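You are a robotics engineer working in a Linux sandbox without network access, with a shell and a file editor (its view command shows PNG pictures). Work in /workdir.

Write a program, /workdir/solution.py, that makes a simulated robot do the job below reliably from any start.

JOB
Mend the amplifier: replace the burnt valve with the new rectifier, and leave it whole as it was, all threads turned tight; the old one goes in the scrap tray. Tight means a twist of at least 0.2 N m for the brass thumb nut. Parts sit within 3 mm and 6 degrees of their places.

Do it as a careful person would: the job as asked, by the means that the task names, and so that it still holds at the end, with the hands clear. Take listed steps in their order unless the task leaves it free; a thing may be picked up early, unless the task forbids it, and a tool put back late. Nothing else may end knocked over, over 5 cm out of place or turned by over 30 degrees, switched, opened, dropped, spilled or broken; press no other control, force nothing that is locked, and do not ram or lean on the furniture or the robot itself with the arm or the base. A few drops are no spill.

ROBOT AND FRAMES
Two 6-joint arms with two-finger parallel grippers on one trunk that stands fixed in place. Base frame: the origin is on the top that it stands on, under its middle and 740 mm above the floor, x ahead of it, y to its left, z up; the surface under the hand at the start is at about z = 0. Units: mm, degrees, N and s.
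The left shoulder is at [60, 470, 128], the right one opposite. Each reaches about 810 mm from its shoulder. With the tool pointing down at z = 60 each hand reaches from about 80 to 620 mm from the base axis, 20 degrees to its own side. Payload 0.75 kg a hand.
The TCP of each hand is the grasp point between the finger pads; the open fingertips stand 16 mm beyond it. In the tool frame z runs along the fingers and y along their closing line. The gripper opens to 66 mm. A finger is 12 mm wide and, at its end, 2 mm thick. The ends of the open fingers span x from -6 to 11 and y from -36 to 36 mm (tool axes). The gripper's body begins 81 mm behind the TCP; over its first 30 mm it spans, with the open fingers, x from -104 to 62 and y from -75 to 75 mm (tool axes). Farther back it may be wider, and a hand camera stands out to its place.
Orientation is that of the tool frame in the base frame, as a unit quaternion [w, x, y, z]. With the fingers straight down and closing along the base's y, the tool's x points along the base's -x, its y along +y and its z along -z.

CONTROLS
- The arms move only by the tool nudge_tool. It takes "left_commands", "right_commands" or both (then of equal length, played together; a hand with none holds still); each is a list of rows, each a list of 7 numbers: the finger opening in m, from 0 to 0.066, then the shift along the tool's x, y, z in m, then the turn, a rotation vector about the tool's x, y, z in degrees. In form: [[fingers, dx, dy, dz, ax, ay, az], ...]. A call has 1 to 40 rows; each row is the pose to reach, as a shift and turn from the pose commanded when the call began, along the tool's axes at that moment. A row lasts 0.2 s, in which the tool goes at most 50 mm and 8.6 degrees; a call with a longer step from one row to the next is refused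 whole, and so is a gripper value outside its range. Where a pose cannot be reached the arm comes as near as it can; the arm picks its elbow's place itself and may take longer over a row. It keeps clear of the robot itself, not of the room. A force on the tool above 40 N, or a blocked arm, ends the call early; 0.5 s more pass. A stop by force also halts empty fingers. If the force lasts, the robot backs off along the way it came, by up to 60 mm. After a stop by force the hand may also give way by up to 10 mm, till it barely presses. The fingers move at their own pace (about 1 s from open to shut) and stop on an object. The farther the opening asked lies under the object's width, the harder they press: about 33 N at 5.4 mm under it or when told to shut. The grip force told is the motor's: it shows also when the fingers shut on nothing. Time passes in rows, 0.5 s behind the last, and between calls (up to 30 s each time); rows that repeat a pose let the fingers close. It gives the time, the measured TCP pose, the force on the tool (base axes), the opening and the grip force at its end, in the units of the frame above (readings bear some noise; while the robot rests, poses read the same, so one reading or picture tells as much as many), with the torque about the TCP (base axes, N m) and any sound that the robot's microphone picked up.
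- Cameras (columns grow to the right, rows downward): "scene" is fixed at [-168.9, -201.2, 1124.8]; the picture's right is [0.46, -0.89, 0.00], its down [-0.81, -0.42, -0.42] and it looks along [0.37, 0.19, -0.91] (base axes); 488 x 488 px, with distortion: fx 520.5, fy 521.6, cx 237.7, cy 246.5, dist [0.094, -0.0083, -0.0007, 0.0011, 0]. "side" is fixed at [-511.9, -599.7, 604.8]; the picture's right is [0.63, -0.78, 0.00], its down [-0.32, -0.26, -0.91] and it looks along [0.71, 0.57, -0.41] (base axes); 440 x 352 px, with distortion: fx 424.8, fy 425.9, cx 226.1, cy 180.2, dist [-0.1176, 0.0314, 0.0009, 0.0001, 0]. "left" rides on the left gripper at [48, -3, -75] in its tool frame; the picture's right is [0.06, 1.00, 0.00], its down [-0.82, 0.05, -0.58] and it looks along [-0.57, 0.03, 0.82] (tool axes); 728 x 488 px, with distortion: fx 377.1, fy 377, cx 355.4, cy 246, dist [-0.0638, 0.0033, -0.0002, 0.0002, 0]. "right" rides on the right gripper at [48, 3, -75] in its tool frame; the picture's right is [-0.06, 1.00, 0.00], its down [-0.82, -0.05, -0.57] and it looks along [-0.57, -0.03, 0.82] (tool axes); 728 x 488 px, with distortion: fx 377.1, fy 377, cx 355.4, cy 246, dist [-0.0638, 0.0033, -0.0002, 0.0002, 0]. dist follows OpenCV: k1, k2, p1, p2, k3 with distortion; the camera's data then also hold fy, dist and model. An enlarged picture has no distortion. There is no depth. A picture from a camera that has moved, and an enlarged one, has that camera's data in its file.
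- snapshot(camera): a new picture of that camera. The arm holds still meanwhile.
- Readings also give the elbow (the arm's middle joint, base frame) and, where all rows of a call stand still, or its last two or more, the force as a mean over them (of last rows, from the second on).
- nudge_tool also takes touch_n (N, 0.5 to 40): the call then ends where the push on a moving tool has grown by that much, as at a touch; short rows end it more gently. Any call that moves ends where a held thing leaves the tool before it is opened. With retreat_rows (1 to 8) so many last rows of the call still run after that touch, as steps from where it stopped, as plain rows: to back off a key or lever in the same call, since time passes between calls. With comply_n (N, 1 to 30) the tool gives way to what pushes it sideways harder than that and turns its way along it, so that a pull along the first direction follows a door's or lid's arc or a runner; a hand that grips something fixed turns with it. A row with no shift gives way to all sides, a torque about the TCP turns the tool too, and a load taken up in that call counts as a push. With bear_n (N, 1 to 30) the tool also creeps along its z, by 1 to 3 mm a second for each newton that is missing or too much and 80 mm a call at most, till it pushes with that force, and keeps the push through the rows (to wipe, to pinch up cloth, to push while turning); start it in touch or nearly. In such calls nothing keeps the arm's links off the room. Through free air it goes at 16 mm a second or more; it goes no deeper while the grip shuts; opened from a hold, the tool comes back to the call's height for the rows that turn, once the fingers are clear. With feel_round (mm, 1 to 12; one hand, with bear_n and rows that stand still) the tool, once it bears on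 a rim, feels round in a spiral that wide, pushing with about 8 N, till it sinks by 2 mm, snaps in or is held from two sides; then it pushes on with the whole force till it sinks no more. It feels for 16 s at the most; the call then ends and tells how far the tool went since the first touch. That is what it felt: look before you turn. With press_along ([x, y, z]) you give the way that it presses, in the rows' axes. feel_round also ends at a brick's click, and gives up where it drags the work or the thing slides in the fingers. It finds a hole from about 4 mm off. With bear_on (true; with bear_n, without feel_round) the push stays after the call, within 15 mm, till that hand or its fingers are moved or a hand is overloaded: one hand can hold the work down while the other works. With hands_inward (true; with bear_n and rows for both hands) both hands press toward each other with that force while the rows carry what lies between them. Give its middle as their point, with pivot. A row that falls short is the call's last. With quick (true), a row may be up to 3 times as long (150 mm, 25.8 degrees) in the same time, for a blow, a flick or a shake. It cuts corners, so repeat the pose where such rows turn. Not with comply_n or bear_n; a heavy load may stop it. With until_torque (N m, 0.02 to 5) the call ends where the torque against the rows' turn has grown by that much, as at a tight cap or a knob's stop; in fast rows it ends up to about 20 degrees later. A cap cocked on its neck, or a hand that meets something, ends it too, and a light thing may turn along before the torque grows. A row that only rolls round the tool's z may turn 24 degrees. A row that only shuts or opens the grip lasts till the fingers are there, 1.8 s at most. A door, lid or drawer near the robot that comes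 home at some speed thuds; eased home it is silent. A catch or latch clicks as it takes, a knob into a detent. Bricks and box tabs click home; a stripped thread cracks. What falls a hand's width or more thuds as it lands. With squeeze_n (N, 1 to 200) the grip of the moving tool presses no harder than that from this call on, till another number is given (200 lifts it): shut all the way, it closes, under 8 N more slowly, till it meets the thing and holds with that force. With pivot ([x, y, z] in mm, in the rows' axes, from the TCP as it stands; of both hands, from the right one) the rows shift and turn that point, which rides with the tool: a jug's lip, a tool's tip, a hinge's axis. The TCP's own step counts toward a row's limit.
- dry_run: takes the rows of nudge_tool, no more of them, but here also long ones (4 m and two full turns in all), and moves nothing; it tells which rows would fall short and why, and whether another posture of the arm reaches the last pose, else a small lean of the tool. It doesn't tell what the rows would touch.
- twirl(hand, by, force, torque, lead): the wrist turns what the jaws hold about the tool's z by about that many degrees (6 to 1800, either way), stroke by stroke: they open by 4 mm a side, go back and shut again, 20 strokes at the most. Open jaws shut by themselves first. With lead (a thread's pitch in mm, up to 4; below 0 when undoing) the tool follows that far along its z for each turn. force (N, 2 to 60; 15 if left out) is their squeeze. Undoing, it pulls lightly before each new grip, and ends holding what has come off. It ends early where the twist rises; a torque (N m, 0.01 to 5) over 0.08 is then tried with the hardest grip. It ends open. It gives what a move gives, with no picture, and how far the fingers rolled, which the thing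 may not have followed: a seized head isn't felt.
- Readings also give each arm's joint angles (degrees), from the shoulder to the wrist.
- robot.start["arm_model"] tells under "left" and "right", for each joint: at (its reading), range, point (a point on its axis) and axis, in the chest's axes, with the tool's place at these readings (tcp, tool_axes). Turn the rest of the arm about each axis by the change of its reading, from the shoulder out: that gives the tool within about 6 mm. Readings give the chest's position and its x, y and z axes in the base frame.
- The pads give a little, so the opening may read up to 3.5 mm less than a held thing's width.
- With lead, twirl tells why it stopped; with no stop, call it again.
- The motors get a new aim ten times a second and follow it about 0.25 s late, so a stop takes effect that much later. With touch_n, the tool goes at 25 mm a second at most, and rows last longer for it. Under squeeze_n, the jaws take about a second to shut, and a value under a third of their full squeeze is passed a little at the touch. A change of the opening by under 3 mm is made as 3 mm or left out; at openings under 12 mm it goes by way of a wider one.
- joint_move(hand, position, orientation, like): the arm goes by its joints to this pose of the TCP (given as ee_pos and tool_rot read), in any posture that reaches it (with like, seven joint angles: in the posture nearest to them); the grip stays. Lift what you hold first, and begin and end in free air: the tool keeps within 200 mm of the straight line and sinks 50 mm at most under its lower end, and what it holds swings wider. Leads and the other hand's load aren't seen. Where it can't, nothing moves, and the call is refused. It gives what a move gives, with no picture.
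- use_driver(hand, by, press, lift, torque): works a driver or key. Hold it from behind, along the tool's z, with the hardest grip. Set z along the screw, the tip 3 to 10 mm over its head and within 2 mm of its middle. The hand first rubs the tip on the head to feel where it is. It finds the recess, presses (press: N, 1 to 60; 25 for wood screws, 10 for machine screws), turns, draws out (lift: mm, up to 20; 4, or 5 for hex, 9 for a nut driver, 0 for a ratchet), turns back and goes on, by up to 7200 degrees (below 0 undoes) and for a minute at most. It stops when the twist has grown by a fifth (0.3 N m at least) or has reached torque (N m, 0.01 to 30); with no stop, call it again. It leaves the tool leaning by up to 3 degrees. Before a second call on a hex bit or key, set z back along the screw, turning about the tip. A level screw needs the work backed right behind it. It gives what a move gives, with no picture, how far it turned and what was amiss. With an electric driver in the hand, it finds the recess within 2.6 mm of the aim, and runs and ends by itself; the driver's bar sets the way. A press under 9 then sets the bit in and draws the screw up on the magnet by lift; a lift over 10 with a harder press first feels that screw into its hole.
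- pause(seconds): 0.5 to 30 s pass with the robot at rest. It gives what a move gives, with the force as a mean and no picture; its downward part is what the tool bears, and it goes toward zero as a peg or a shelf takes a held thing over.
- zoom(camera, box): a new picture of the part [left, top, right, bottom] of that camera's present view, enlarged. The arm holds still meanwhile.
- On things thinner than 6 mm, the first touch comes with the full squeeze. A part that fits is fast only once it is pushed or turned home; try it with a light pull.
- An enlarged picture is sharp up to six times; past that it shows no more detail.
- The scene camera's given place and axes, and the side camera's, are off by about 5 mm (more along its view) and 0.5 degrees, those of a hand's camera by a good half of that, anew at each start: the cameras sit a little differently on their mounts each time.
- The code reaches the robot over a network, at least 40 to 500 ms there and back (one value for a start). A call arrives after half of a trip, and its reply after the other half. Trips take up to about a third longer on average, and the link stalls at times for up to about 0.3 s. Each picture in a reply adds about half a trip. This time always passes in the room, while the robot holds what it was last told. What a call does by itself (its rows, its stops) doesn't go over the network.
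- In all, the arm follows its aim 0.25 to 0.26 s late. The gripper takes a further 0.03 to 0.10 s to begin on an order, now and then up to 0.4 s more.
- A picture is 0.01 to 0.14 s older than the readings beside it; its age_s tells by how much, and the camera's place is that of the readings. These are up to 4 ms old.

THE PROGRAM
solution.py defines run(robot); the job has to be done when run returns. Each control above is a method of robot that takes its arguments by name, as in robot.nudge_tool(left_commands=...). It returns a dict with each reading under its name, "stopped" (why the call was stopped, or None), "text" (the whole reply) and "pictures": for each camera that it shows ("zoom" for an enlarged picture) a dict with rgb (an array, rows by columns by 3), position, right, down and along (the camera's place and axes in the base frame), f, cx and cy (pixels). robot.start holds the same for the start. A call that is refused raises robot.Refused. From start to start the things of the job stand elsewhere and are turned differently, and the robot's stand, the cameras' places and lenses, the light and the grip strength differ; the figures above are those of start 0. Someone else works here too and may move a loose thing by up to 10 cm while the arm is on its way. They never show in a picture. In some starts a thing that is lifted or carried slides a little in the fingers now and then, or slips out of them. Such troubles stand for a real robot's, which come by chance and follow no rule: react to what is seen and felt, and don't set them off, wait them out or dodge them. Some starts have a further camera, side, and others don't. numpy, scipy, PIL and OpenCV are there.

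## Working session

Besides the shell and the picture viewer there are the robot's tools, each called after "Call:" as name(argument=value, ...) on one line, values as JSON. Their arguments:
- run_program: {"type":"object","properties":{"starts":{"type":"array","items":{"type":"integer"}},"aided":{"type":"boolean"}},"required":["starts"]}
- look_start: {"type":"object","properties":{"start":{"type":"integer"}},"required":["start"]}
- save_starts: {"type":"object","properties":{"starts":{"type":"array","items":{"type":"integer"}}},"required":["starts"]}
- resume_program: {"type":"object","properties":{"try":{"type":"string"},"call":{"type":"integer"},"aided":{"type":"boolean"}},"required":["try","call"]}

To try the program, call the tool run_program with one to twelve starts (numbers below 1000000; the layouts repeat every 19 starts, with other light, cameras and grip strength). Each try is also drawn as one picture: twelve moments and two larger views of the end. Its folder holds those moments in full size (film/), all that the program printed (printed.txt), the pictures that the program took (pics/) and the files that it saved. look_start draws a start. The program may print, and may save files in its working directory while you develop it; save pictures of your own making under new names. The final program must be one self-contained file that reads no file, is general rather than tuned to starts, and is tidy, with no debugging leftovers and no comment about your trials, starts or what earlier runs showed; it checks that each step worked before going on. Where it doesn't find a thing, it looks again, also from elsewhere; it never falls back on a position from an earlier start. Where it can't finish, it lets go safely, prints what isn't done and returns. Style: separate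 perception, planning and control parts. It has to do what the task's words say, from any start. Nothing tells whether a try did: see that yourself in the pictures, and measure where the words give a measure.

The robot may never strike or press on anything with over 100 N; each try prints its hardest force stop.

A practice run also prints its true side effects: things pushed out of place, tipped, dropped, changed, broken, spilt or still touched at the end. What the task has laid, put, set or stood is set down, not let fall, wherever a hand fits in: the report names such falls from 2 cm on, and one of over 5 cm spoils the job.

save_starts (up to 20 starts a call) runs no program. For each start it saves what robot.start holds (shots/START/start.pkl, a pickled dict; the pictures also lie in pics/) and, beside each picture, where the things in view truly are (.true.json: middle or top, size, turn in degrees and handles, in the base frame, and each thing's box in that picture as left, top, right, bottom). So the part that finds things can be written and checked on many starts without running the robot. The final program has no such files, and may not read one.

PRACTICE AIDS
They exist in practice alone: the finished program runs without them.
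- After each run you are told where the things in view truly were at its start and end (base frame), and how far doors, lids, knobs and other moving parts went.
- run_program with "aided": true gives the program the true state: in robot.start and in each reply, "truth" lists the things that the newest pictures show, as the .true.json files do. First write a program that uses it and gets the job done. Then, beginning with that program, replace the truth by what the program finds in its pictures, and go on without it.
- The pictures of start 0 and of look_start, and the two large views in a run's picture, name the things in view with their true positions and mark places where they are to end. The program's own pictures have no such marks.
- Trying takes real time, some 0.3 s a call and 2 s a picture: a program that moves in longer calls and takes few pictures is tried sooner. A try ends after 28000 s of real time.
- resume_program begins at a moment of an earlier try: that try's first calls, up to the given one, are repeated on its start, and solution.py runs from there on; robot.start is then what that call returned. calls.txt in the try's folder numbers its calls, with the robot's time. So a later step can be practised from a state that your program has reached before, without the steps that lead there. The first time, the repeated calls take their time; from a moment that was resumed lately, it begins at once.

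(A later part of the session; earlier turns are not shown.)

```bash
cd /workdir && cat src/60_job*
```

```text
# ======================================================================================
# Control: the repair
# ======================================================================================

SHUT, LOOSE = 19.0, 31.0  # openings for the strokes on a nut
STROKE, STROKE_LEAD = 30.0, 0.079  # a stroke's angle, and how far it moves the nut along its thread
TIGHT = 0.33


def stroke(way, shut=SHUT):
    """The rows of one stroke on a nut: clockwise for way 1, back for -1."""
    half, whole = way * STROKE / 2, way * STROKE
    return [(shut, 0), (shut, half), (shut, whole), (shut, whole), (LOOSE, whole), (LOOSE, half), (LOOSE, 0)]


class Repair(Workbench):
    """The steps of the job.  Each can be called again after a mishap, and goes on from where it got to."""

    def __init__(self, robot):
        super().__init__(robot)
        self.nuts = {1: Nut("left thumb nut"), -1: Nut("right thumb nut")}
        self.cage, self.burnt, self.rectifier = Cage(), Valve("burnt valve"), Valve("rectifier")
        for one, other in (self.nuts.values(), (self.burnt, self.rectifier)):
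            one.twin, other.twin = other, one
        self.tray, self.stand = Box("scrap tray", TRAY, [RED], TRAY_WALLS), Box("stand", STAND, [WOOD, BROWN])
        self.socket = None

    def steps(self):
        return [("find the amplifier", self.find_bench),
                ("look over the bench", self.survey),
                ("take the left thumb nut off", lambda: self.take_nut_off(self.left)),
                ("take the right thumb nut off", lambda: self.take_nut_off(self.right)),
                ("take the cage off", self.take_cage_off),
                ("put the burnt valve in the scrap tray", self.scrap_burnt_valve),
                ("put the new rectifier in", self.put_rectifier_in),
                ("put the cage back", self.put_cage_on),
                ("screw the right thumb nut tight", lambda: self.put_nut_on(self.right)),
                ("screw the left thumb nut tight", lambda: self.put_nut_on(self.left))]

    # ---- the first look round

    def find_bench(self):
        place_robot(self.room, self.arms)
        self.room.put("unseen", np.eye(4), [((100, -600, 0), (600, 700, 265))])
        for arm in self.arms:
            self.rest(arm)
        fixed = [name for name in ("scene", "side") if name in self.robot.start["pictures"]]
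        bench = find_amplifier([View(self.robot.start["pictures"][name]) for name in fixed])
        if bench is None:
            bench = find_amplifier([View(self.robot.snapshot(camera=name)["pictures"][name]) for name in fixed])
        for arm in self.arms:
            arm.bench = needed(bench, "amplifier")
        place_robot(self.room, self.arms)
        self.room.put("unseen", np.eye(4), [((150, -700, 0), (400, 700, 280)), ((-60, -400, 0), (150, 400, 160))])
        self.room.put("chassis", np.eye(4), [CHASSIS, CAPACITOR] + CORES + BELLS + SOCKETS)
        self.note(self.cage, np.eye(4))
        self.note_valves()
        for end, nut in self.nuts.items():
            self.note(nut, on_stud(end, NUT_SEAT_Z))
            self.room.put(f"stud {end}", on_stud(end, 0), [((0, 0, DECK_Z), (0, 0, STUD_TOP))], 3)

    def note_valves(self):
        self.room.put("valves", np.eye(4), [carry(seated_valve(socket), self.burnt.boxes[0])
                                            for socket in self.amplifier.valves], BASE_RADIUS)

    def calibrate(self, arm):
        """Learn how the hand's camera sits and where the hand truly is, by two looks at the amplifier."""
        self.travel(arm, needed(look_pose(arm, self.room, (30, 60 * arm.end, 60), 330), "place to look from"), OPEN)
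        if not arm.calibrate_mount([self.robot.start["pictures"][arm.side], arm.picture()]):
            raise Trouble(f"the {arm.side} camera does not make out its fingers")
        return self.sight(arm, True)

    def survey(self):
        right = self.alone(self.right)
        views = [self.calibrate(right), self.look_at(right, (100, -280, 0), 380, 20),
                 self.look_at(right, (-120, -200, 0), 380)]
        self.gather(views, [self.tray])
        left = self.alone(self.left)
        views = [self.calibrate(left), self.look_at(left, (-100, 130, 0), 380),
                 self.look_at(left, (-40, 300, 0), 380, -90), self.look_at(left, (120, 230, 0), 380, -20)]
        self.gather(views, [self.stand, self.rectifier])
        place_robot(self.room, self.arms)
        leaflet = find_leaflet(views[-1])
        self.room.put("unseen", np.eye(4), [((280, -900, 0), (600, 900, 110))])
        self.room.put("leaflet", pose((140, 250, 0)) @ LEAFLET_LEAN if leaflet is None else leaflet, [LEAFLET])
        for arm, part in ((self.left, self.rectifier), (self.right, self.tray)):
            if part.lost:
                self.search(self.alone(arm), part, (50, 250 * arm.end, 0))

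    def gather(self, views, parts):
        for view in views:
            self.mat.add(view)
        for part in parts:
            any(self.spot(part, view) for view in reversed(views))

    # ---- the thumb nuts

    def nut_height(self, arm, nut):
        """How high the nut sits on its stud; the hand has to be over it."""
        self.sight(arm, True)
        view = arm.look_closely(nut.pose[:3, 3] + NUT_HEIGHT * EZ, 22)
        T, fit = refit([view], nut_model, nut.pose, [1.5, 1.5, 4, 0, 0, 0], 30, 5)
        if not fit.good(0.4) or np.linalg.norm(T[:2, 3] - on_stud(arm.end, 0)[:2, 3]) > 5:
            nut.lost = True
            raise Trouble(f"the {nut.name} is not on its stud")
        self.note(nut, on_stud(arm.end, T[2, 3]))
        return T[2, 3]

    def reach_nut(self, arm, nut, swing):
        """Put the open fingers round the nut on its stud; gives the nut's height."""
        self.travel(arm, stud_grip(arm.end, 95, 0), 44)
        self.sight(arm, True)
        arm.move(stud_grip(arm.end, 76, swing))
        z = np.clip(self.nut_height(arm, nut), NUT_SEAT_Z, STUD_TOP)
        arm.grip(36)
        self.close_in(arm, stud_grip(arm.end, z, swing), 16)
        return z

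    def line_up(self, arm, goal):
        d = difference(goal, arm.pose)
        if np.linalg.norm(d[:2]) > 1.8 or abs(d[2]) > 2.5 or abs(d[5]) > 3:
            arm.settle(goal, within=1.0, twist=2.0)

    def unscrew(self, arm, nut):
        z = self.reach_nut(arm, nut, -STROKE / 2)
        for batch in range(26):
            self.line_up(arm, stud_grip(arm.end, min(z, THREAD_TOP), -STROKE / 2))
            if z > THREAD_TOP + 0.1 and self.lift_nut(arm, nut):
                return
            arm.roll(stroke(-1, SHUT if batch else 0) * 5)
            z += 5 * STROKE_LEAD
        raise Trouble(f"the {nut.name} does not come off")

    def lift_nut(self, arm, nut):
        """Lift the nut off its stud; False if the thread still holds it."""
        nut.pose = on_stud(arm.end, THREAD_TOP)
        self.grasp(arm, nut)
        if arm.tug(14) < 7:
            self.let_go(arm, LOOSE, nut.pose)
            return False
        self.amplifier.nuts.pop(arm.end, None)
        arm.move(shifted(arm.pose, 20 * EZ))
        return True

    def take_nut(self, arm, nut):
        grip = self.approach(arm, nut, lambda: (needed(nut_grip(arm, self.room, nut), "grip for the nut"), 44), 55)
        arm.move(backed(grip, 20), opening=40)
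        self.close_in(arm, grip, 18)
        self.grasp(arm, nut)
        arm.move(shifted(arm.pose, 30 * EZ), pace=10.0)

    def take_nut_off(self, arm):
        nut = self.nuts[self.alone(arm).end]
        if arm.load is None and nut.lost:
            self.search(arm, nut)
            if not ground(nut.middle):
                self.amplifier.nuts.pop(arm.end, None)
                return
        if arm.load is None:
            self.unscrew(arm, nut) if self.at_stud(arm, nut) else self.take_nut(arm, nut)
        self.amplifier.nuts.pop(arm.end, None)
        place = nut_place(arm, self.room, self.mat, [self.rectifier.middle, self.tray.middle])
        self.set_down(arm, needed(place, "place for the nut"), 44, 55)

    @staticmethod
    def at_stud(arm, nut):
        return np.linalg.norm(nut.pose[:2, 3] - on_stud(arm.end, 0)[:2, 3]) < 6

    def start_nut(self, arm, nut):
        """Set the held nut on its stud and give it a first stroke."""
        def over(z):
            T = stud_grip(arm.end, z, STROKE / 2) @ arm.held
            return pose(on_stud(arm.end, z)[:3, 3], level(T)[:3, :3]) @ inverse(arm.held)

        self.travel(arm, over(88))
        self.check_hold(arm, self.sight(arm, True), (NUT_HEIGHT * EZ, 22))
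        if angle_between(arm.held[:3, 2], -EZ) < 4:
            arm.held = pose(arm.held[:3, 3], hand_pose((0, 0, 0), 0)[:3, :3].T)
        arm.move(over(69), pace=6.0)
        self.sight(arm, True)
        for dx, dy in ((0, 0), (1.2, 0), (0, 1.2), (-1.2, 0), (0, -1.2)):
            arm.settle(shifted(over(67), (dx, dy, 0)), arm.held[:3, 3], twist=2.0)
            if arm.touch_down(shifted(over(THREAD_TOP), (dx, dy, 0)), 4.5, 6, 1.5) < 1.8:
                break
            arm.relax()
            arm.move(over(68), pace=4.0)
        self.let_go(arm, LOOSE, on_stud(arm.end, THREAD_TOP))
        self.amplifier.nuts[arm.end] = THREAD_TOP

    def screw_down(self, arm, nut):
        """Run the nut down its thread by quick strokes, until it is nearly home."""
        self.line_up(arm, stud_grip(arm.end, nut.pose[2, 3], STROKE / 2))
        z = self.nut_height(arm, nut)
        for _ in range(8):
            batches = int(min((z - NUT_SEAT_Z - 0.5) / (5 * STROKE_LEAD), 5))
            if batches < 1:
                return
            for batch in range(batches):
                self.line_up(arm, stud_grip(arm.end, min(z, THREAD_TOP) - 5 * STROKE_LEAD * batch, STROKE / 2))
                arm.roll(stroke(1) * 5, until_torque=0.25)
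                if arm.stopped:
                    arm.grip(LOOSE)
                    break
            self.line_up(arm, stud_grip(arm.end, z - 5 * STROKE_LEAD * batches, STROKE / 2))
            before, z = z, self.nut_height(arm, nut)
            if before - z < 0.7 and z > THREAD_TOP - 1 and self.lift_nut(arm, nut):
                raise Trouble(f"the thread has not taken the {nut.name}")

    def wrench(self, arm, opening, pace, torque):
        """One slow clockwise stroke; True if it has met that twist."""
        self.line_up(arm, stud_grip(arm.end, NUT_SEAT_Z + 0.5, STROKE / 2))
        arm.roll([(opening, 0)] * 2)
        arm.roll([(opening, a) for a in np.r_[np.arange(pace, STROKE + 0.1, pace), STROKE]], until_torque=torque)
        met = bool(arm.stopped) and "torque" in arm.stopped
        arm.relax() if met else None
        arm.roll([(LOOSE, 0)] * 2)
        back = bearing(-stud_grip(arm.end, 0, STROKE / 2)[:3, 0]) - bearing(-arm.pose[:3, 0])
        arm.roll([(LOOSE, -wrap(back) / 2), (LOOSE, -wrap(back))])
        return met

    def tighten(self, arm, nut):
        """Turn the nut until it meets the flange, then tight; the fingers may slip before they reach TIGHT."""
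        for _ in range(30):
            if self.wrench(arm, SHUT, 7.5, 0.15) and self.nut_height(arm, nut) < NUT_SEAT_Z + 1.5:
                if any(self.wrench(arm, 0, 2.5, torque) for torque in (TIGHT, TIGHT, TIGHT, 0.27, 0.24)):
                    return
        raise Trouble(f"the {nut.name} does not come tight")

    def put_nut_on(self, arm):
        nut = self.nuts[self.alone(arm).end]
        if arm.load is None and nut.lost:
            self.search(arm, nut)
        if arm.load is None and self.at_stud(arm, nut):
            self.amplifier.nuts[arm.end] = self.reach_nut(arm, nut, STROKE / 2)
        else:
            self.amplifier.nuts.pop(arm.end, None)
            if arm.load is None:
                self.take_nut(arm, nut)
            self.start_nut(arm, nut)
        self.screw_down(arm, nut)
        self.tighten(arm, nut)
        self.amplifier.nuts[arm.end] = NUT_SEAT_Z
        arm.grip(40)
        arm.move(shifted(arm.pose, 35 * EZ), pace=10.0)

    # ---- the cage

    def take_cage(self):
        arm, cage = self.right, self.cage
        if cage.lost or not self.spot(cage, self.look_at(arm, cage.middle, 280, 90 + bearing(cage.pose[:3, 0]))):
            self.search(arm, cage)
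        grip = self.approach(arm, cage, lambda: (
            cage.pose @ needed(cage_grip(arm, self.room, cage), "grip for the cage"), OPEN), 45)
        self.close_in(arm, grip, 36, 0.6)
        arm.settle(grip, within=0.8)
        self.grasp(arm, cage)
        self.amplifier.cage = None

    def lift_cage(self):
        """Lift the held cage straight up: off the valves, or off the mat."""
        arm = self.right
        now = arm.pose @ arm.held
        if np.linalg.norm(now[:2, 3]) < 40 and now[2, 3] < CAGE_LIFT - 5:
            arm.move(shifted(arm.pose, 18 * EZ), pace=4.0)
            arm.move(shifted(inverse(arm.held), (now[0, 3], now[1, 3], CAGE_LIFT)), pace=10.0)
        elif now[2, 3] < 20 - DECK_Z:
            arm.move(shifted(arm.pose, 30 * EZ), pace=10.0)

    def take_cage_off(self):
        arm, cage = self.alone(self.right), self.cage
        if arm.load is None and cage.lost:
            self.search(arm, cage)
        if arm.load is None:
            if np.linalg.norm(cage.middle[:2]) > 120 and not ground(cage.middle):
                return
            self.take_cage()
        self.lift_cage()
        self.set_down(arm, needed(cage_place(arm, self.room, self.mat), "place for the cage"), OPEN, 50)

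    def watch_cage(self):
        """Let the left camera tell where the held cage truly is; gives how far off it was thought to be."""
        left, right = self.left, self.right
        guess = right.pose @ right.held
        whole = self.sight(left, True)
        T, _ = refit([whole], cage_model, guess, [5, 5, 4, 3, 1.5, 1.5], 20)
        close = left.look_closely(carry(T, (0, STUD_Y - 10, DECK_Z)), 45)
        T, fit = refit([whole, close], cage_model, T, [2, 2, 1.5, 1, 0.5, 0.5], 12)
        if not fit.good(0.5, 100):
            raise Trouble("the left camera does not make out the cage")
        right.held = inverse(right.pose) @ T
        return np.linalg.norm(difference(T, guess)[:2])

    def lower_cage(self):
        """Lower the held cage over the valves, until its flanges lie on the deck."""
        arm = self.right

        def settle(z, dx=0.0, dy=0.0, within=0.4):
            arm.settle(shifted(inverse(arm.held), (dx, dy, z)), carry(arm.held, DECK_Z * EZ), within, 0.3)

        self.check_hold(arm, self.sight(arm))
        self.watch_cage()
        settle(CAGE_LIFT, within=1.5)
        arm.move(shifted(inverse(arm.held), 20 * EZ), pace=8.0)
        for dx, dy in ((0, 0), (0, 0), (0, 2), (0, -2), (2, 0), (-2, 0)):
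            for _ in range(3):
                settle(18, dx, dy)
                if self.watch_cage() < 0.8:
                    break
            settle(17, dx, dy)
            if arm.touch_down(shifted(inverse(arm.held), (dx, dy, 0)), 12, 7) < 3:
                return
            arm.relax()
            arm.move(shifted(inverse(arm.held), 20 * EZ), pace=5.0)
        raise Trouble("the cage does not go over its studs")

    def put_cage_on(self):
        arm, cage = self.right, self.cage
        if arm.load is None:
            self.alone(arm)
            self.take_cage()
        self.lift_cage()
        self.check_hold(arm, self.sight(arm))
        self.room.put("room for the cage", np.eye(4), [((-85, -135, 0), (85, 135, 450))])
        watch = look_pose(self.left, self.room, (0, STUD_Y, 90), 300, -55, 60)
        self.room.take("room for the cage")
        self.travel(self.left, needed(watch, "place to watch the cage from"), OPEN)
        self.sight(self.left, True)
        self.travel(arm, shifted(inverse(arm.held), (CAGE_LIFT + 3) * EZ))
        self.lower_cage()
        self.let_go(arm, OPEN, np.eye(4))
        arm.move(backed(arm.pose, 50), pace=12.0)
        self.rest(self.left)
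        self.check_cage(arm)

    def check_cage(self, arm):
        """See that the cage lies flat in its place, and note how it sits on its studs."""
        self.travel(arm, needed(look_pose(arm, self.room, (0, -60, 70), 280, 70), "place to look from"))
        view = arm.look()
        seen = arm.sight(self.amplifier, view.without(self.cage.points, 8))
        if not seen or not self.spot(self.cage, view.at(arm.pose @ arm.mount)):
            raise Trouble("the cage is not seen in its place")
        ends = [(0, end * STUD_Y, DECK_Z) for end in (-1, 1)]
        if abs(carry(self.cage.pose, ends) - ends).max() > 3.5:
            raise Trouble("the cage does not lie flat in its place")
        self.amplifier.cage = shifted(level(self.cage.pose), -self.cage.pose[2, 3] * EZ)

    # ---- the valves

    @property
    def seat(self):
        return seated_valve(self.socket)

    def in_socket(self, valve):
        return valve.upright and np.linalg.norm(valve.pose[:3, 3] - self.seat[:3, 3]) < 9

    def take_standing(self, arm, valve):
        """Take an upright valve from above, with the grip that will suit it in the socket."""
        def plan():
            grip = socket_grip(arm, self.room, self.seat, valve)
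            return valve.pose @ needed(grip, f"grip for the {valve.name}"), 42

        grip = self.approach(arm, valve, plan, 50)
        if not valve.upright or not (valve.keyed or valve is self.burnt):
            raise Trouble(f"the {valve.name} has been moved")
        self.close_in(arm, grip, 42)
        arm.settle(grip, within=0.5)
        self.grasp(arm, valve, gently=True)

    def take_lying(self, arm, valve, for_standing):
        def plan():
            grip = lying_grip(arm, self.room, valve, for_standing) if for_standing else None
            return needed(grip or lying_grip(arm, self.room, valve, False), f"grip for the {valve.name}")

        grip = self.approach(arm, valve, plan, 50)
        self.close_in(arm, grip, 28)
        self.grasp(arm, valve)
        valve.keyed = False
        arm.move(shifted(arm.pose, 40 * EZ), pace=10.0)
        self.check_hold(arm, arm.look())

    def pull_out(self, arm):
        start = arm.pose
        for force in range(8, 40, 2):
            rise = arm.place[2] - start[2, 3]
            if rise > PIN_LENGTH + 2:
                arm.relax()
                arm.move(shifted(start, 32 * EZ), pace=10.0)
                return
            arm.strain(shifted(start, rise * EZ), force, 0.6)
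        self.let_go(arm, 36, self.seat)
        raise Trouble("the burnt valve does not come out")

    def find_burnt_valve(self, arm):
        views = (self.look_at(arm, (0, 0, 90), 240, facing, True) for facing in (0, 60, 120))
        self.socket = needed(next((k for k in map(find_burnt_socket, views) if k is not None), None), "burnt valve")
        self.note(self.burnt, self.seat)
        self.amplifier.valves.remove(self.socket)
        self.note_valves()

    def scrap_burnt_valve(self):
        arm, valve, tray = self.alone(self.right), self.burnt, self.tray
        if self.socket is None:
            self.find_burnt_valve(arm)
        if arm.load is None:
            if valve.lost:
                self.search(arm, valve)
            if self.in_tray(valve):
                return
            plugged = self.in_socket(valve)
            self.take_standing(arm, valve) if valve.upright else self.take_lying(arm, valve, False)
            if plugged:
                self.pull_out(arm)
                arm.move(needed(socket_porch(arm, self.room, self.seat @ inverse(arm.held)), "way out"))
        if tray.lost or not self.spot(tray, self.look_at(arm, tray.middle, 340)):
            self.search(arm, tray)
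        self.lay_down(arm, [(tray.middle, bearing(tray.pose[:3, 1]) + half) for half in (0, 180)], tray)
        view = self.look_at(arm, tray.middle, 260)
        if not self.spot(valve, view) or not self.spot(tray, view) or not self.in_tray(valve):
            raise Trouble("the burnt valve is not seen in the scrap tray")

    def in_tray(self, valve):
        x, y, z = carry(inverse(self.tray.pose), valve.middle)
        return abs(x) < 42 and abs(y) < 62 and z < 28

    def find_stripe(self, arm, valve):
        """Look at a standing valve from several sides, until its stripe shows."""
        place, points = valve.pose[:3, 3], hand_points(OPEN)
        for swing in (0, 120, -120, 60, -60, 180):
            facing = bearing(place - arm.shoulder) + swing
            goal = hand_pose(place + 125 * EZ - 50 * heading(facing), facing)
            if ease(arm, [goal], self.room, points) < 0.3:
                continue
            self.travel(arm, goal, OPEN)
            if not self.spot(valve, self.sight(arm)) or not valve.upright:
                raise Trouble("the rectifier does not stand where it was set down")
            view = arm.look_closely(carry(valve.pose, 40 * EZ), 50)
            T, _ = refit([view], valve_model, level(valve.pose), [2, 2, 2, 0, 0, 0], 12, 3)
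            stripe = stripe_bearing(view, T)
            if stripe is not None:
                self.note(valve, T @ spin(stripe + 180))
                valve.keyed = True
                return
        raise Trouble("the rectifier's stripe is not seen")

    def plug_in(self, arm):
        """Carry the held rectifier over its socket, find the holes with its pins and push it home."""
        def seated(dx=0.0, dy=0.0, twist=0.0):
            return shifted(self.seat, (dx, dy, 0)) @ spin(twist) @ inverse(arm.held)

        def height():
            return (arm.pose @ arm.held)[2, 3] - self.seat[2, 3]

        if np.linalg.norm((arm.pose @ arm.held - self.seat)[:2, 3]) > 10:
            self.travel(arm, needed(socket_porch(arm, self.room, seated()), "way to the socket"))
            self.check_hold(arm, self.sight(arm))
        arm.move(shifted(seated(), 28 * EZ), pace=12.0)
        for offset in ((0, 0, 0), (0, 0, 0), (0, 0, 7), (0, 0, -7), (1.2, 0, 0), (-1.2, 0, 0), (0, 1.2, 0), (0, -1.2, 0)):
            arm.settle(shifted(seated(*offset), 20 * EZ), arm.held[:3, 3], 0.8)
            self.check_hold(arm, self.sight(arm, True), (45 * EZ, 45))
            arm.settle(shifted(seated(*offset), 17 * EZ), arm.held[:3, 3])
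            arm.touch_down(seated(*offset), 13, -6, 12)
            for force in range(9, 37, 3):
                arm.strain(shifted(seated(*offset), (height() - 1) * EZ), -force)
                if height() < 2.5 or arm.heard("snap"):
                    arm.strain(seated(*offset), -force - 3)
                    return
                if force >= 15 and height() > 9.8:
                    break
            arm.relax()
            arm.move(shifted(arm.pose, (22 - height()) * EZ), pace=5.0)
        self.rectifier.keyed = False
        raise Trouble("the rectifier does not go into its socket")

    def put_rectifier_in(self):
        valve = self.rectifier
        for _ in range(14):
            arm = next((arm for arm in self.arms if arm.load is valve), None)
            if arm is None:
                arm = self.alone(min(self.arms, key=lambda arm: np.linalg.norm(valve.middle - arm.shoulder + 60 * EY)))
                if valve.lost:
                    self.search(arm, valve)
                elif self.in_socket(valve) and valve.pose[2, 3] < self.seat[2, 3] + 4:
                    self.amplifier.valves.add(self.socket)
                    self.room.take(valve.name)
                    return self.note_valves()
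                elif not valve.upright:
                    self.take_lying(arm, valve, True)
                elif not valve.keyed:
                    self.find_stripe(arm, valve)
                else:
                    self.take_standing(arm, valve)
                    arm.move(shifted(arm.pose, 25 * EZ), pace=10.0)
            elif valve.keyed:
                self.plug_in(arm)
                self.let_go(arm, 36)
                arm.move(shifted(arm.pose, 50 * EZ), pace=10.0)
                self.spot(valve, self.look_at(arm, self.seat[:3, 3] + 30 * EZ, 200, -20, True))
            else:
                self.stand_up(arm)
        raise Trouble("the rectifier is not in its socket")

    def stand_up(self, arm):
        """Stand the held rectifier on its pins; if this grip does not allow it, lay it where another will."""
        place = standing_place(arm, self.room, self.mat)
        if place is not None:
            return self.set_down(arm, place, 60, 70)
        spots = mat_spots(self.room, self.mat, arm.shoulder, 450, 70)
        spots = sorted(spots, key=lambda spot: abs(np.linalg.norm((spot - arm.shoulder)[:2]) - 350))[:12]
        self.lay_down(arm, [(spot, bearing(arm.shoulder - spot) + swing) for swing in (0, 45, -45) for spot in spots])
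        self.spot(self.rectifier, self.sight(arm))

    # ---- the end

    def leave(self):
        """Put down whatever a hand still holds, and take the hands clear."""
        for arm in self.arms:
            with contextlib.suppress(Trouble):
                if arm.load is self.cage:
                    self.take_cage_off()
                elif isinstance(arm.load, Nut):
                    self.take_nut_off(arm)
                elif arm.load is not None:
                    arm.load.keyed = False
                    self.stand_up(arm)
            with contextlib.suppress(Trouble):
                self.rest(arm)


def run(robot):
    repair = Repair(robot)
    steps = repair.steps()
    for number, (_, action) in enumerate(steps):
        try:
            repair.persist(action)
        except Trouble as trouble:
            print(f"Stopped: {trouble}. Not done: {'; '.join(name for name, _ in steps[number:])}.")
            break
    repair.leave()
```

```bash
cd /workdir && cat src/40_arm* src/50_bench*
```

```text
# ======================================================================================
# Control: one arm
# ======================================================================================

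OPEN = 66.0
PLAY = np.array([0.25, 0.42, 0.33, 0.08, 0.03, 0.27])  # how far a moving joint trails its aim
STIFFNESS = np.array([43.0, 265.0, 227.0, 10.4, 37.1, 10.4])  # of each joint, in N m a radian


class Arm:
    """An arm that learns from its camera where its hand truly is, and moves by that.

    The true pose is  base @ forward(q + offsets) @ tool.  A Kalman filter keeps the 18
    numbers of offsets, base and tool.  `aim` is the posture that is commanded at present.
    `load` is the part in the fingers, if any, and `held` its pose in the tool frame.
    """

    def __init__(self, robot, side, start):
        self.robot, self.side = robot, side
        self.end = 1 if side == "left" else -1
        chest = pose(start["chest position"], np.array(start["chest axes"], float).T)
        self.chain = Chain(start["arm_model"][side], chest)
        self.read(start)
        self.opening = OPEN
        self.rated_mount = inverse(self.read_pose) @ View(start["pictures"][side]).pose
        self.mount = self.rated_mount
        self.bench = np.eye(4)
        self.errors = np.zeros(18)
        self.cov = np.diag(np.array([1.2, 1, 1, 2.5, 2, 2.5, 12, 12, 3, 0.6, 0.6, 2, 1, 1, 1, 0.3, 0.3, 0.3]) ** 2)
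        self.aim = self.q.copy()
        self.load = self.held = self.last_view = None
        self.resting = False

    # ---- readings and the true pose

    def read(self, reply):
        w, x, y, z = reply[self.side + "_tool_rot"]
        self.q = np.array(reply[self.side + "_joint angles"], float)[JOINTS]
        self.locate(pose(reply[self.side + "_ee_pos"], Rotation.from_quat([x, y, z, w]).as_matrix()))
        self.force = np.array(reply[self.side + "_force"], float)
        self.torque = np.array(reply[self.side + "_ft_torque"], float)
        self.width = float(reply[self.side + "_grip_width"])
        self.grip_force = float(reply[self.side + "_gripper_force"])
        self.stopped, self.text = reply.get("stopped"), reply.get("text", "")

    def locate(self, read_pose):
        """Refine the joint angles by a reading of the tool's pose."""
        self.read_pose = read_pose
        T, J = self.chain.motion(self.q)
        weight = np.array([1, 1, 1, 0.5, 0.5, 0.5])
        J, miss = J * weight[:, None], difference(read_pose, T) * weight
        self.q = self.q + np.linalg.solve(J.T @ J + np.eye(6), J.T @ miss)

    def base(self, errors):
        foot = pose(carry(self.chain.chest, self.chain.points[0]))
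        return inverse(self.bench) @ foot @ step(errors[6:12]) @ inverse(foot)

    def true_pose(self, q, errors=None):
        errors = self.errors if errors is None else errors
        return self.base(errors) @ self.chain.forward(q + errors[:6]) @ step(errors[12:])

    @property
    def pose(self):
        return self.true_pose(self.q)

    @property
    def place(self):
        return self.pose[:3, 3]

    def joint_places(self, q):
        return carry(self.base(self.errors), self.chain.frames(q + self.errors[:6])[2])

    @property
    def shoulder(self):
        return self.joint_places(self.q)[1]

    def joints_for(self, goal):
        q = self.chain.solve(inverse(self.base(self.errors)) @ goal @ inverse(step(self.errors[12:])))
        return None if q is None else q - self.errors[:6]

    def reach_for(self, goal):
        q = self.joints_for(goal)
        if q is None:
            raise Trouble(f"the {self.side} arm cannot reach {np.round(goal[:3, 3])}")
        return q

    def outline(self, opening=0.0):
        """Points on the hand and its load, in the tool frame."""
        if self.load is None:
            return hand_points(max(self.width, opening or 0.0))
        return np.vstack([hand_points(self.width), carry(self.held, self.load.points)])

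    @property
    def slipped(self):
        return self.load is not None and abs(self.width - self.load.width) > 7

    def heard(self, sound):
        return any(line.startswith("heard") and sound in line for line in self.text.splitlines())

    # ---- the hand camera

    def view(self, picture):
        view = View(picture)
        self.locate(view.pose @ inverse(self.rated_mount))
        view = view.at(self.mount)
        hulls = finger_hulls(max(self.width, 0.0))
        for hull in hulls + ([] if self.load is None else [carry(self.held, self.load.points)]):
            view = view.without(hull, 5 * view.focal[0] / 377)
        return view.at(self.pose @ self.mount)

    def picture(self):
        return self.robot.snapshot(camera=self.side)["pictures"][self.side]

    def look(self):
        self.last_view = self.view(self.picture())
        return self.last_view

    def look_closely(self, point, radius):
        """An enlarged view of what lies within `radius` of a point."""
        whole = self.last_view.at(self.pose @ self.mount)
        middle = whole.pixels(point)
        half = max(radius * whole.focal[0] / max(whole.depth(point), 20.0), whole.height / 12)
        half = min(half, whole.height / 2) * np.array([whole.width / whole.height, 1])
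        middle = np.clip(middle, half, np.array([whole.width, whole.height]) - half)
        box = [int(round(v)) for v in np.r_[middle - half, middle + half]]
        return self.view(self.robot.zoom(camera=self.side, box=box)["pictures"]["zoom"])

    def calibrate_mount(self, pictures):
        """Find how the camera truly sits, from the open fingers in its pictures."""
        views = [View(picture).at(self.mount) for picture in pictures]
        fit = fit_edges(views, finger_model(OPEN + 0.05), lambda x: self.mount @ inverse(self.mount @ step(x)),
                        [2.5, 2.5, 3.5, 0.25, 0.25, 0.25], (28, 20, 14, 8, 5, 3, 2))
        if fit.good(0.6):
            self.mount = self.mount @ step(fit.x)
        return fit.good(0.6)

    def camera_slopes(self):
        back = inverse(self.pose @ self.mount)
        return np.stack([step_of(back @ self.true_pose(self.q, self.errors + 0.01 * e) @ self.mount) / 0.01
                         for e in np.eye(18)], 1)

    def sight(self, model, view):
        """Correct the hand's pose by how the amplifier looks in a view; tells whether it was seen."""
        drift = np.array([0.02, 0.03, 0.03, 0.06, 0.06, 0.08] + [0.1] * 3 + [0] * 3 + [0.05] * 3 + [0] * 3)
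        self.cov = self.cov + np.diag(drift ** 2)
        H, camera = self.camera_slopes(), view.pose
        doubt = H @ self.cov @ H.T
        loose = doubt + np.diag([1.5, 1.5, 1.5, 0.5, 0.5, 0.5]) ** 2

        def place(x):
            return camera @ inverse(camera @ step(x))

        fit = None
        if np.sqrt(np.trace(doubt[3:, 3:])) < 1.5:
            fit = fit_edges([view], model, place, loose, (9, 5, 3, 2))
        if fit is None or not fit.good():
            start = np.r_[0, 0, 0, search_camera_turn(view, model)]
            fit = fit_edges([view], model, place, 4 * loose + np.eye(6), (16, 12, 8, 5, 3, 2), start)
        if not fit.good(count=50):
            return False
        noise = fit.cov + np.diag([0.1, 0.1, 0.1, 0.03, 0.03, 0.03]) ** 2
        gain = self.cov @ H.T @ np.linalg.inv(doubt + noise)
        before, seen = self.errors.copy(), camera @ step(fit.x)
        for _ in range(3):
            miss = step_of(inverse(self.pose @ self.mount) @ seen)
            self.errors = before + gain @ (miss + H @ (self.errors - before))
        self.cov = self.cov - gain @ H @ self.cov
        return True

    # ---- moves

    def command(self, steps, openings, **options):
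        """One call of rows: each a step from the present command, with an opening."""
        rows = [[float(v) for v in np.r_[np.clip(opening, 0, OPEN) / 1000, x[:3] / 1000, x[3:]]]
                for x, opening in zip(np.array(steps, float), openings)]
        try:
            self.read(self.robot.nudge_tool(**{self.side + "_commands": rows}, **options))
        except self.robot.Refused as refusal:
            raise Trouble(f"a move was refused: {refusal}") from refusal
        self.opening, self.resting = openings[-1], False
        aim = self.chain.solve(self.chain.forward(self.aim) @ step(steps[-1]))
        self.aim = self.q.copy() if self.stopped or aim is None else aim
        if self.slipped:
            raise Trouble(f"the {self.load.name} has slipped out of the fingers")

    def send(self, aims, opening=None):
        """Command the joints through these aims, with as many rows as the row limits ask for."""
        poses = [self.chain.forward(self.aim)]
        for aim in map(self.chain.forward, aims):
            last, d = poses[-1], difference(aim, poses[-1])
            count = int(max(np.linalg.norm(d[:3]) / 48, np.linalg.norm(d[3:]) / 8.3)) + 1
            poses += [blend(last, aim, (i + 1) / count) for i in range(count)]
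        for first in range(0, len(poses) - 1, 40):
            steps = [step_of(inverse(poses[first]) @ T) for T in poses[first + 1:first + 41]]
            self.command(steps, [self.opening if opening is None else opening] * len(steps))
            if self.stopped:
                raise Trouble(f"the {self.side} hand was {self.stopped}")

    def route(self, goals, pace, swing):
        """Joint angles, a row apart, along straight lines through the goals."""
        q, now, path = self.q, self.pose, []
        for goal in goals:
            d = difference(goal, now)
            count = int(np.ceil(max(np.linalg.norm(d[:3]) / pace, np.linalg.norm(d[3:]) / swing, 1e-3)))
            for i in range(count):
                q, before = self.reach_for(blend(now, goal, (i + 1) / count)), q
                if self.chain.room(q) < min(-3, self.chain.room(before)) or abs(q - before).max() > 40:
                    raise Trouble(f"the {self.side} arm cannot go straight to {np.round(goal[:3, 3])}")
                path.append(q)
            now = goal
        return path

    def lead(self, path):
        """Aims that lead each joint by its play, so that the hand keeps to the path."""
        aims, lag, q = [], self.aim - self.q, self.q
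        for goal in path:
            lag = np.where(abs(goal - q) > 0.025, np.sign(goal - q) * PLAY, lag)
            aims.append(goal + lag)
            q = goal
        return aims, lag

    def follow(self, path, opening=None):
        """Run along a path of joint angles."""
        for first in range(0, len(path), 18):
            aims, meant = self.lead(path[first:first + 18])
            self.send(aims, opening)
            lag = self.aim - self.q
            self.aim = self.q + np.where(abs(lag - meant) < PLAY, 0.5 * (lag + meant), meant)

    def move(self, *goals, pace=15.0, swing=7.0, opening=None):
        self.follow(self.route(goals, pace, swing), opening)

    def settle(self, goal, tip=(0, 0, 0), within=0.3, twist=0.5):
        """Close in on a pose; `tip` (tool frame) is the point that has to come over its place.

        The big joints stick and slip, so the last millimetres are left to the wrist.
        """
        for _ in range(3):
            d = difference(goal, self.pose)
            if np.linalg.norm(d[:2]) < 2.5 and abs(d[2]) < 2 and np.linalg.norm(d[3:5]) < 1:
                break
            self.move(goal, pace=6.0, swing=3.0)

        def miss(q):
            T = self.true_pose(q)
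            return np.r_[(carry(goal, tip) - carry(T, tip))[:2], difference(goal, T)[5]]

        for _ in range(6):
            left = miss(self.q)
            if np.linalg.norm(left[:2]) < within and abs(left[2]) < twist:
                break
            slopes = np.stack([(left - miss(self.q + 0.01 * e)) / 0.01 for e in np.eye(6)[3:]], 1)
            change = np.r_[0, 0, 0, np.linalg.solve(slopes.T @ slopes + 0.01 * np.eye(3), slopes.T @ left)]
            change[5] *= abs(change[5]) > 0.6 * twist
            self.follow([self.q + 0.85 * change] * 2)
        return float(np.linalg.norm(miss(self.q)[:2]))

    def touch_down(self, goal, start, depth, expected=2.0):
        """Lower the hand by small steps until it bears on something; gives its height above the goal.

        Friction shows as force, so above the `expected` height only a clear halt counts.
        """
        self.move(shifted(goal, start * EZ), pace=4.0)
        free = max(self.force[2], 0.0)
        for z in np.arange(start - 2, -depth, -2.0):
            self.send(self.lead([self.reach_for(shifted(goal, z * EZ))])[0])
            height = self.place[2] - goal[2, 3]
            if height - z > 6 or (height < expected and height - z > 1.5 and self.force[2] - free > 4):
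                break
        return self.place[2] - goal[2, 3]

    def strain(self, goal, force, straight=0.0):
        """Aim past a pose by as much as makes the soft joints give this upward force there.

        With `straight` near 1 the force is less pure, but the hand springs straight up if it comes free.
        """
        q = self.reach_for(goal)
        torques = np.degrees(self.chain.motion(q)[1][2]) * force / 1000
        pure = q + np.degrees(torques / STIFFNESS)
        upright = self.joints_for(shifted(goal, (self.true_pose(pure)[2, 3] - goal[2, 3]) * EZ))
        self.send([pure if upright is None else pure + straight * (upright - pure)] * 2)

    def tug(self, by):
        """Try to lift the hand; gives how far it has risen."""
        before = self.place[2]
        self.send(self.lead(self.route([shifted(self.pose, by * EZ)], 5.0, 3.0))[0])
        return self.place[2] - before

    def relax(self):
        """Take the strain off the joints, so that the hand does not spring when it lets go."""
        self.send([self.q] * 2)

    def grip(self, opening, squeeze=200):
        self.command(np.zeros((2, 6)), [opening] * 2, squeeze_n=squeeze)

    def roll(self, rows, **options):
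        """Turn about the fingers' axis; each row is an opening and an angle, clockwise from above."""
        self.command([(0, 0, 0, 0, 0, angle) for _, angle in rows], [opening for opening, _ in rows], **options)


# ======================================================================================
# Control: skills that all steps share
# ======================================================================================

REST = (230.0, 440.0, 350.0)  # where the left hand waits, in the base frame; the right one is opposite


class Workbench:
    """Both arms and what they know of the bench."""

    def __init__(self, robot):
        self.robot = robot
        self.left, self.right = self.arms = [Arm(robot, side, robot.start) for side in ("left", "right")]
        self.amplifier, self.room, self.mat = Amplifier(), Room(), Mat()
        self.searches = 0

    def other(self, arm):
        return self.right if arm is self.left else self.left

    def note(self, part, T):
        part.pose, part.lost = T, False
        self.room.put(part.name, T, part.boxes, part.radius)

    # ---- getting about

    def travel(self, arm, goal, opening=None):
        other = self.other(arm)
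        if not other.resting:
            self.room.put("other hand", other.pose, [((-104, -75, -200), (62, 75, 16))])
        way = find_way(arm, goal, self.room, arm.outline(opening))
        self.room.take("other hand")
        arm.follow(needed(way, f"clear way for the {arm.side} arm"), opening)

    def rest(self, arm):
        if not arm.resting:
            self.travel(arm, inverse(arm.bench) @ hand_pose(np.multiply(REST, (1, arm.end, 1)), 0))
            arm.resting = True

    def alone(self, arm):
        """Send the other arm out of this one's way."""
        self.rest(self.other(arm))
        return arm

    # ---- looking

    def sight(self, arm, must=False):
        """A new view; where the amplifier shows in it, the hand's pose is corrected by that."""
        view, other = arm.look(), self.other(arm)
        clear = view if other.load is None else view.without(carry(other.pose @ other.held, other.load.points))
        if not arm.sight(self.amplifier, clear) and must:
            raise Trouble(f"the {arm.side} camera does not make out the amplifier")
        return view.at(arm.pose @ arm.mount)

    def look_at(self, arm, point, distance, facing=None, must=False):
        goal = needed(look_pose(arm, self.room, point, distance, facing), "place to look from")
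        self.travel(arm, goal, OPEN if arm.load is None else None)
        return self.sight(arm, must)

    def spot(self, part, view):
        """Bring a part's pose up to date by a view; False if the view does not show it."""
        T = part.find(view)
        if T is not None:
            self.note(part, T)
        part.lost = T is None
        return T is not None

    def search(self, arm, part, middle=None):
        """Look for a part, first where it was last and then ever farther around."""
        spots = grid_points(part.middle if middle is None else middle, 420, 60.0)
        spots[:, 2] = [ground(spot) + 10 for spot in spots]
        swing, self.searches = (0, 50, -50)[self.searches % 3], self.searches + 1
        looks = 0
        while len(spots) and looks < 14:
            done = np.arange(len(spots)) == 0
            with contextlib.suppress(Trouble):
                view = self.look_at(arm, spots[0], 330, bearing(spots[0] - arm.shoulder) + swing)
                self.mat.add(view)
                if self.spot(part, view):
                    self.searches = 0
                    return
                shown = view.shows(spots[:, None] + disc_points(40)).all(1) & (view.depth(spots) < 500)
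                done |= shown & ~behind(spots, view.eye, self.amplifier(view.eye)[1])
                looks += 1
            spots = spots[~done]
        raise Trouble(f"the {part.name} is nowhere to be seen")

    def check_hold(self, arm, view, closely=None):
        """Find how the part sits in the fingers now; `closely` is a point of it to enlarge."""
        part, hand, spread = arm.load, arm.pose, [4, 1, 4, 1.5, 8, 1.5]
        slides = [np.zeros(6)] + [sign * size * np.eye(6)[axis] for sign in (-1, 1)
                                  for axis, size in ((0, 6), (2, 7), (4, 12))]

        def fitted(view, start, reaches):
            return fit_edges([view.unmasked()], part.model, lambda x: hand @ step(x) @ arm.held, spread, reaches, start)

        fits = [fitted(view, slide, (20, 12, 8, 5, 3, 2)) for slide in slides]
        fit = max(fits, key=lambda f: f.support + 0.05 * (f is fits[0]))
        if not fit.good(0.4):
            return False
        arm.held = step(fit.x) @ arm.held
        if closely is not None:
            fit = fitted(arm.look_closely(carry(hand @ arm.held, closely[0]), closely[1]), None, (12, 8, 5, 4))
            if fit.good(0.4):
                arm.held = step(fit.x) @ arm.held
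        return True

    # ---- taking and setting down

    def approach(self, arm, part, plan, back):
        """Bring the open hand before a part and see it there; gives the hand's pose for the grip.

        `plan` gives a grip and an opening for the part's pose.  It is asked anew if the part has moved.
        """
        for _ in range(5):
            confirmed = False
            if part.lost:
                before = part.middle
                self.search(arm, part)
                confirmed = np.linalg.norm(part.middle - before) < 6
            before, (grip, opening) = part.pose, plan()
            self.travel(arm, backed(grip, back), opening)
            if self.spot(part, self.sight(arm)) or confirmed:
                part.lost = False
                moved = part.pose @ inverse(before) @ grip
                if np.linalg.norm(difference(moved, grip)) < 14:
                    return moved
        raise Trouble(f"the {part.name} does not stay where it was seen")

    def close_in(self, arm, grip, back, within=0.8):
        arm.settle(backed(grip, back), within=within)
        arm.move(grip, pace=6.0)

    def grasp(self, arm, part, gently=False):
        held = inverse(arm.pose) @ part.pose
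        if gently:
            arm.grip(0, 8)
        arm.grip(0)
        if abs(arm.width - part.width) > 5:
            part.lost = True
            raise Trouble(f"the fingers have missed the {part.name}")
        arm.load, arm.held = part, shifted(held, -carry(held, part.points.mean(0))[1] * EY)
        self.room.take(part.name)

    def let_go(self, arm, opening, T=None):
        """Open the fingers without a jerk; T is the part's pose, if it is not the one it was held in."""
        part = arm.load
        arm.relax()
        arm.grip(0, 3)
        self.note(part, arm.pose @ arm.held if T is None else T)
        arm.load = None
        arm.grip(min(part.width + 8, opening))
        if opening > arm.opening + 3:
            arm.grip(opening)

    def set_down(self, arm, place, opening, back):
        """Stand the held part on the mat, draw the hand back and see that the part is there."""
        part = arm.load
        self.travel(arm, shifted(place @ inverse(arm.held), 28 * EZ))
        self.check_hold(arm, self.sight(arm))
        goal = place @ inverse(arm.held)
        arm.settle(shifted(goal, 12 * EZ), within=2.0, twist=3.0)
        if arm.touch_down(goal, 6, 10) > 7:
            self.room.put(f"something at {np.round(place[:2, 3])}", pose(place[:3, 3] * [1, 1, 0]), [STAND])
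            raise Trouble(f"something lies where the {part.name} was to go")
        self.let_go(arm, opening, shifted(place, (arm.place - goal[:3, 3]) * [1, 1, 0]))
        arm.move(backed(arm.pose, back), pace=12.0)
        if not self.spot(part, self.sight(arm)):
            self.search(arm, part)

    def lay_down(self, arm, places, tray=None):
        """Lay the held valve on its side, at one of the places: on the mat, or in a tray."""
        def plan(places):
            floor = 0.0 if tray is None else TRAY_FLOOR
            return needed(laying_way(arm, self.room, places, floor), f"way to lay the {arm.load.name} down")

        way, _, place = plan(places)
        self.travel(arm, shifted(way[0], 40 * EZ))
        view = self.sight(arm)
        if tray is not None and not tray.stays(view):
            tray.lost = True
            raise Trouble(f"the {tray.name} has been moved")
        self.check_hold(arm, view)
        way, valve, _ = plan([place])
        self.travel(arm, shifted(way[0], 15 * EZ))
        arm.move(shifted(way[0], 2 * EZ), pace=5.0)
        arm.grip(0, 8)
        arm.send(arm.lead(arm.route(way + [way[-1]], 4.0, 3.0))[0])
        self.let_go(arm, 44, valve)
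        arm.move(shifted(arm.pose, 70 * EZ))

    # ---- mishaps

    def recover(self):
        """See what the hands still hold, and lift them off whatever they touch."""
        reply = self.robot.pause(seconds=1.0)
        for arm in self.arms:
            arm.read(reply)
            if arm.resting:
                continue
            if arm.slipped:
                arm.load.pose, arm.load.lost = arm.pose @ arm.held, True
                arm.load = None
            with contextlib.suppress(Trouble):
                arm.relax()
                arm.grip(min(max(arm.width, 24) + 10, OPEN) if arm.load is None else 0)
                arm.move(shifted(arm.pose, 35 * EZ), pace=8.0)

    def persist(self, action, tries=5):
        """Do a step, and take it up again after a mishap."""
        for left in reversed(range(tries)):
            try:
                return action()
            except Trouble:
                self.recover()
                if not left:
                    raise
```

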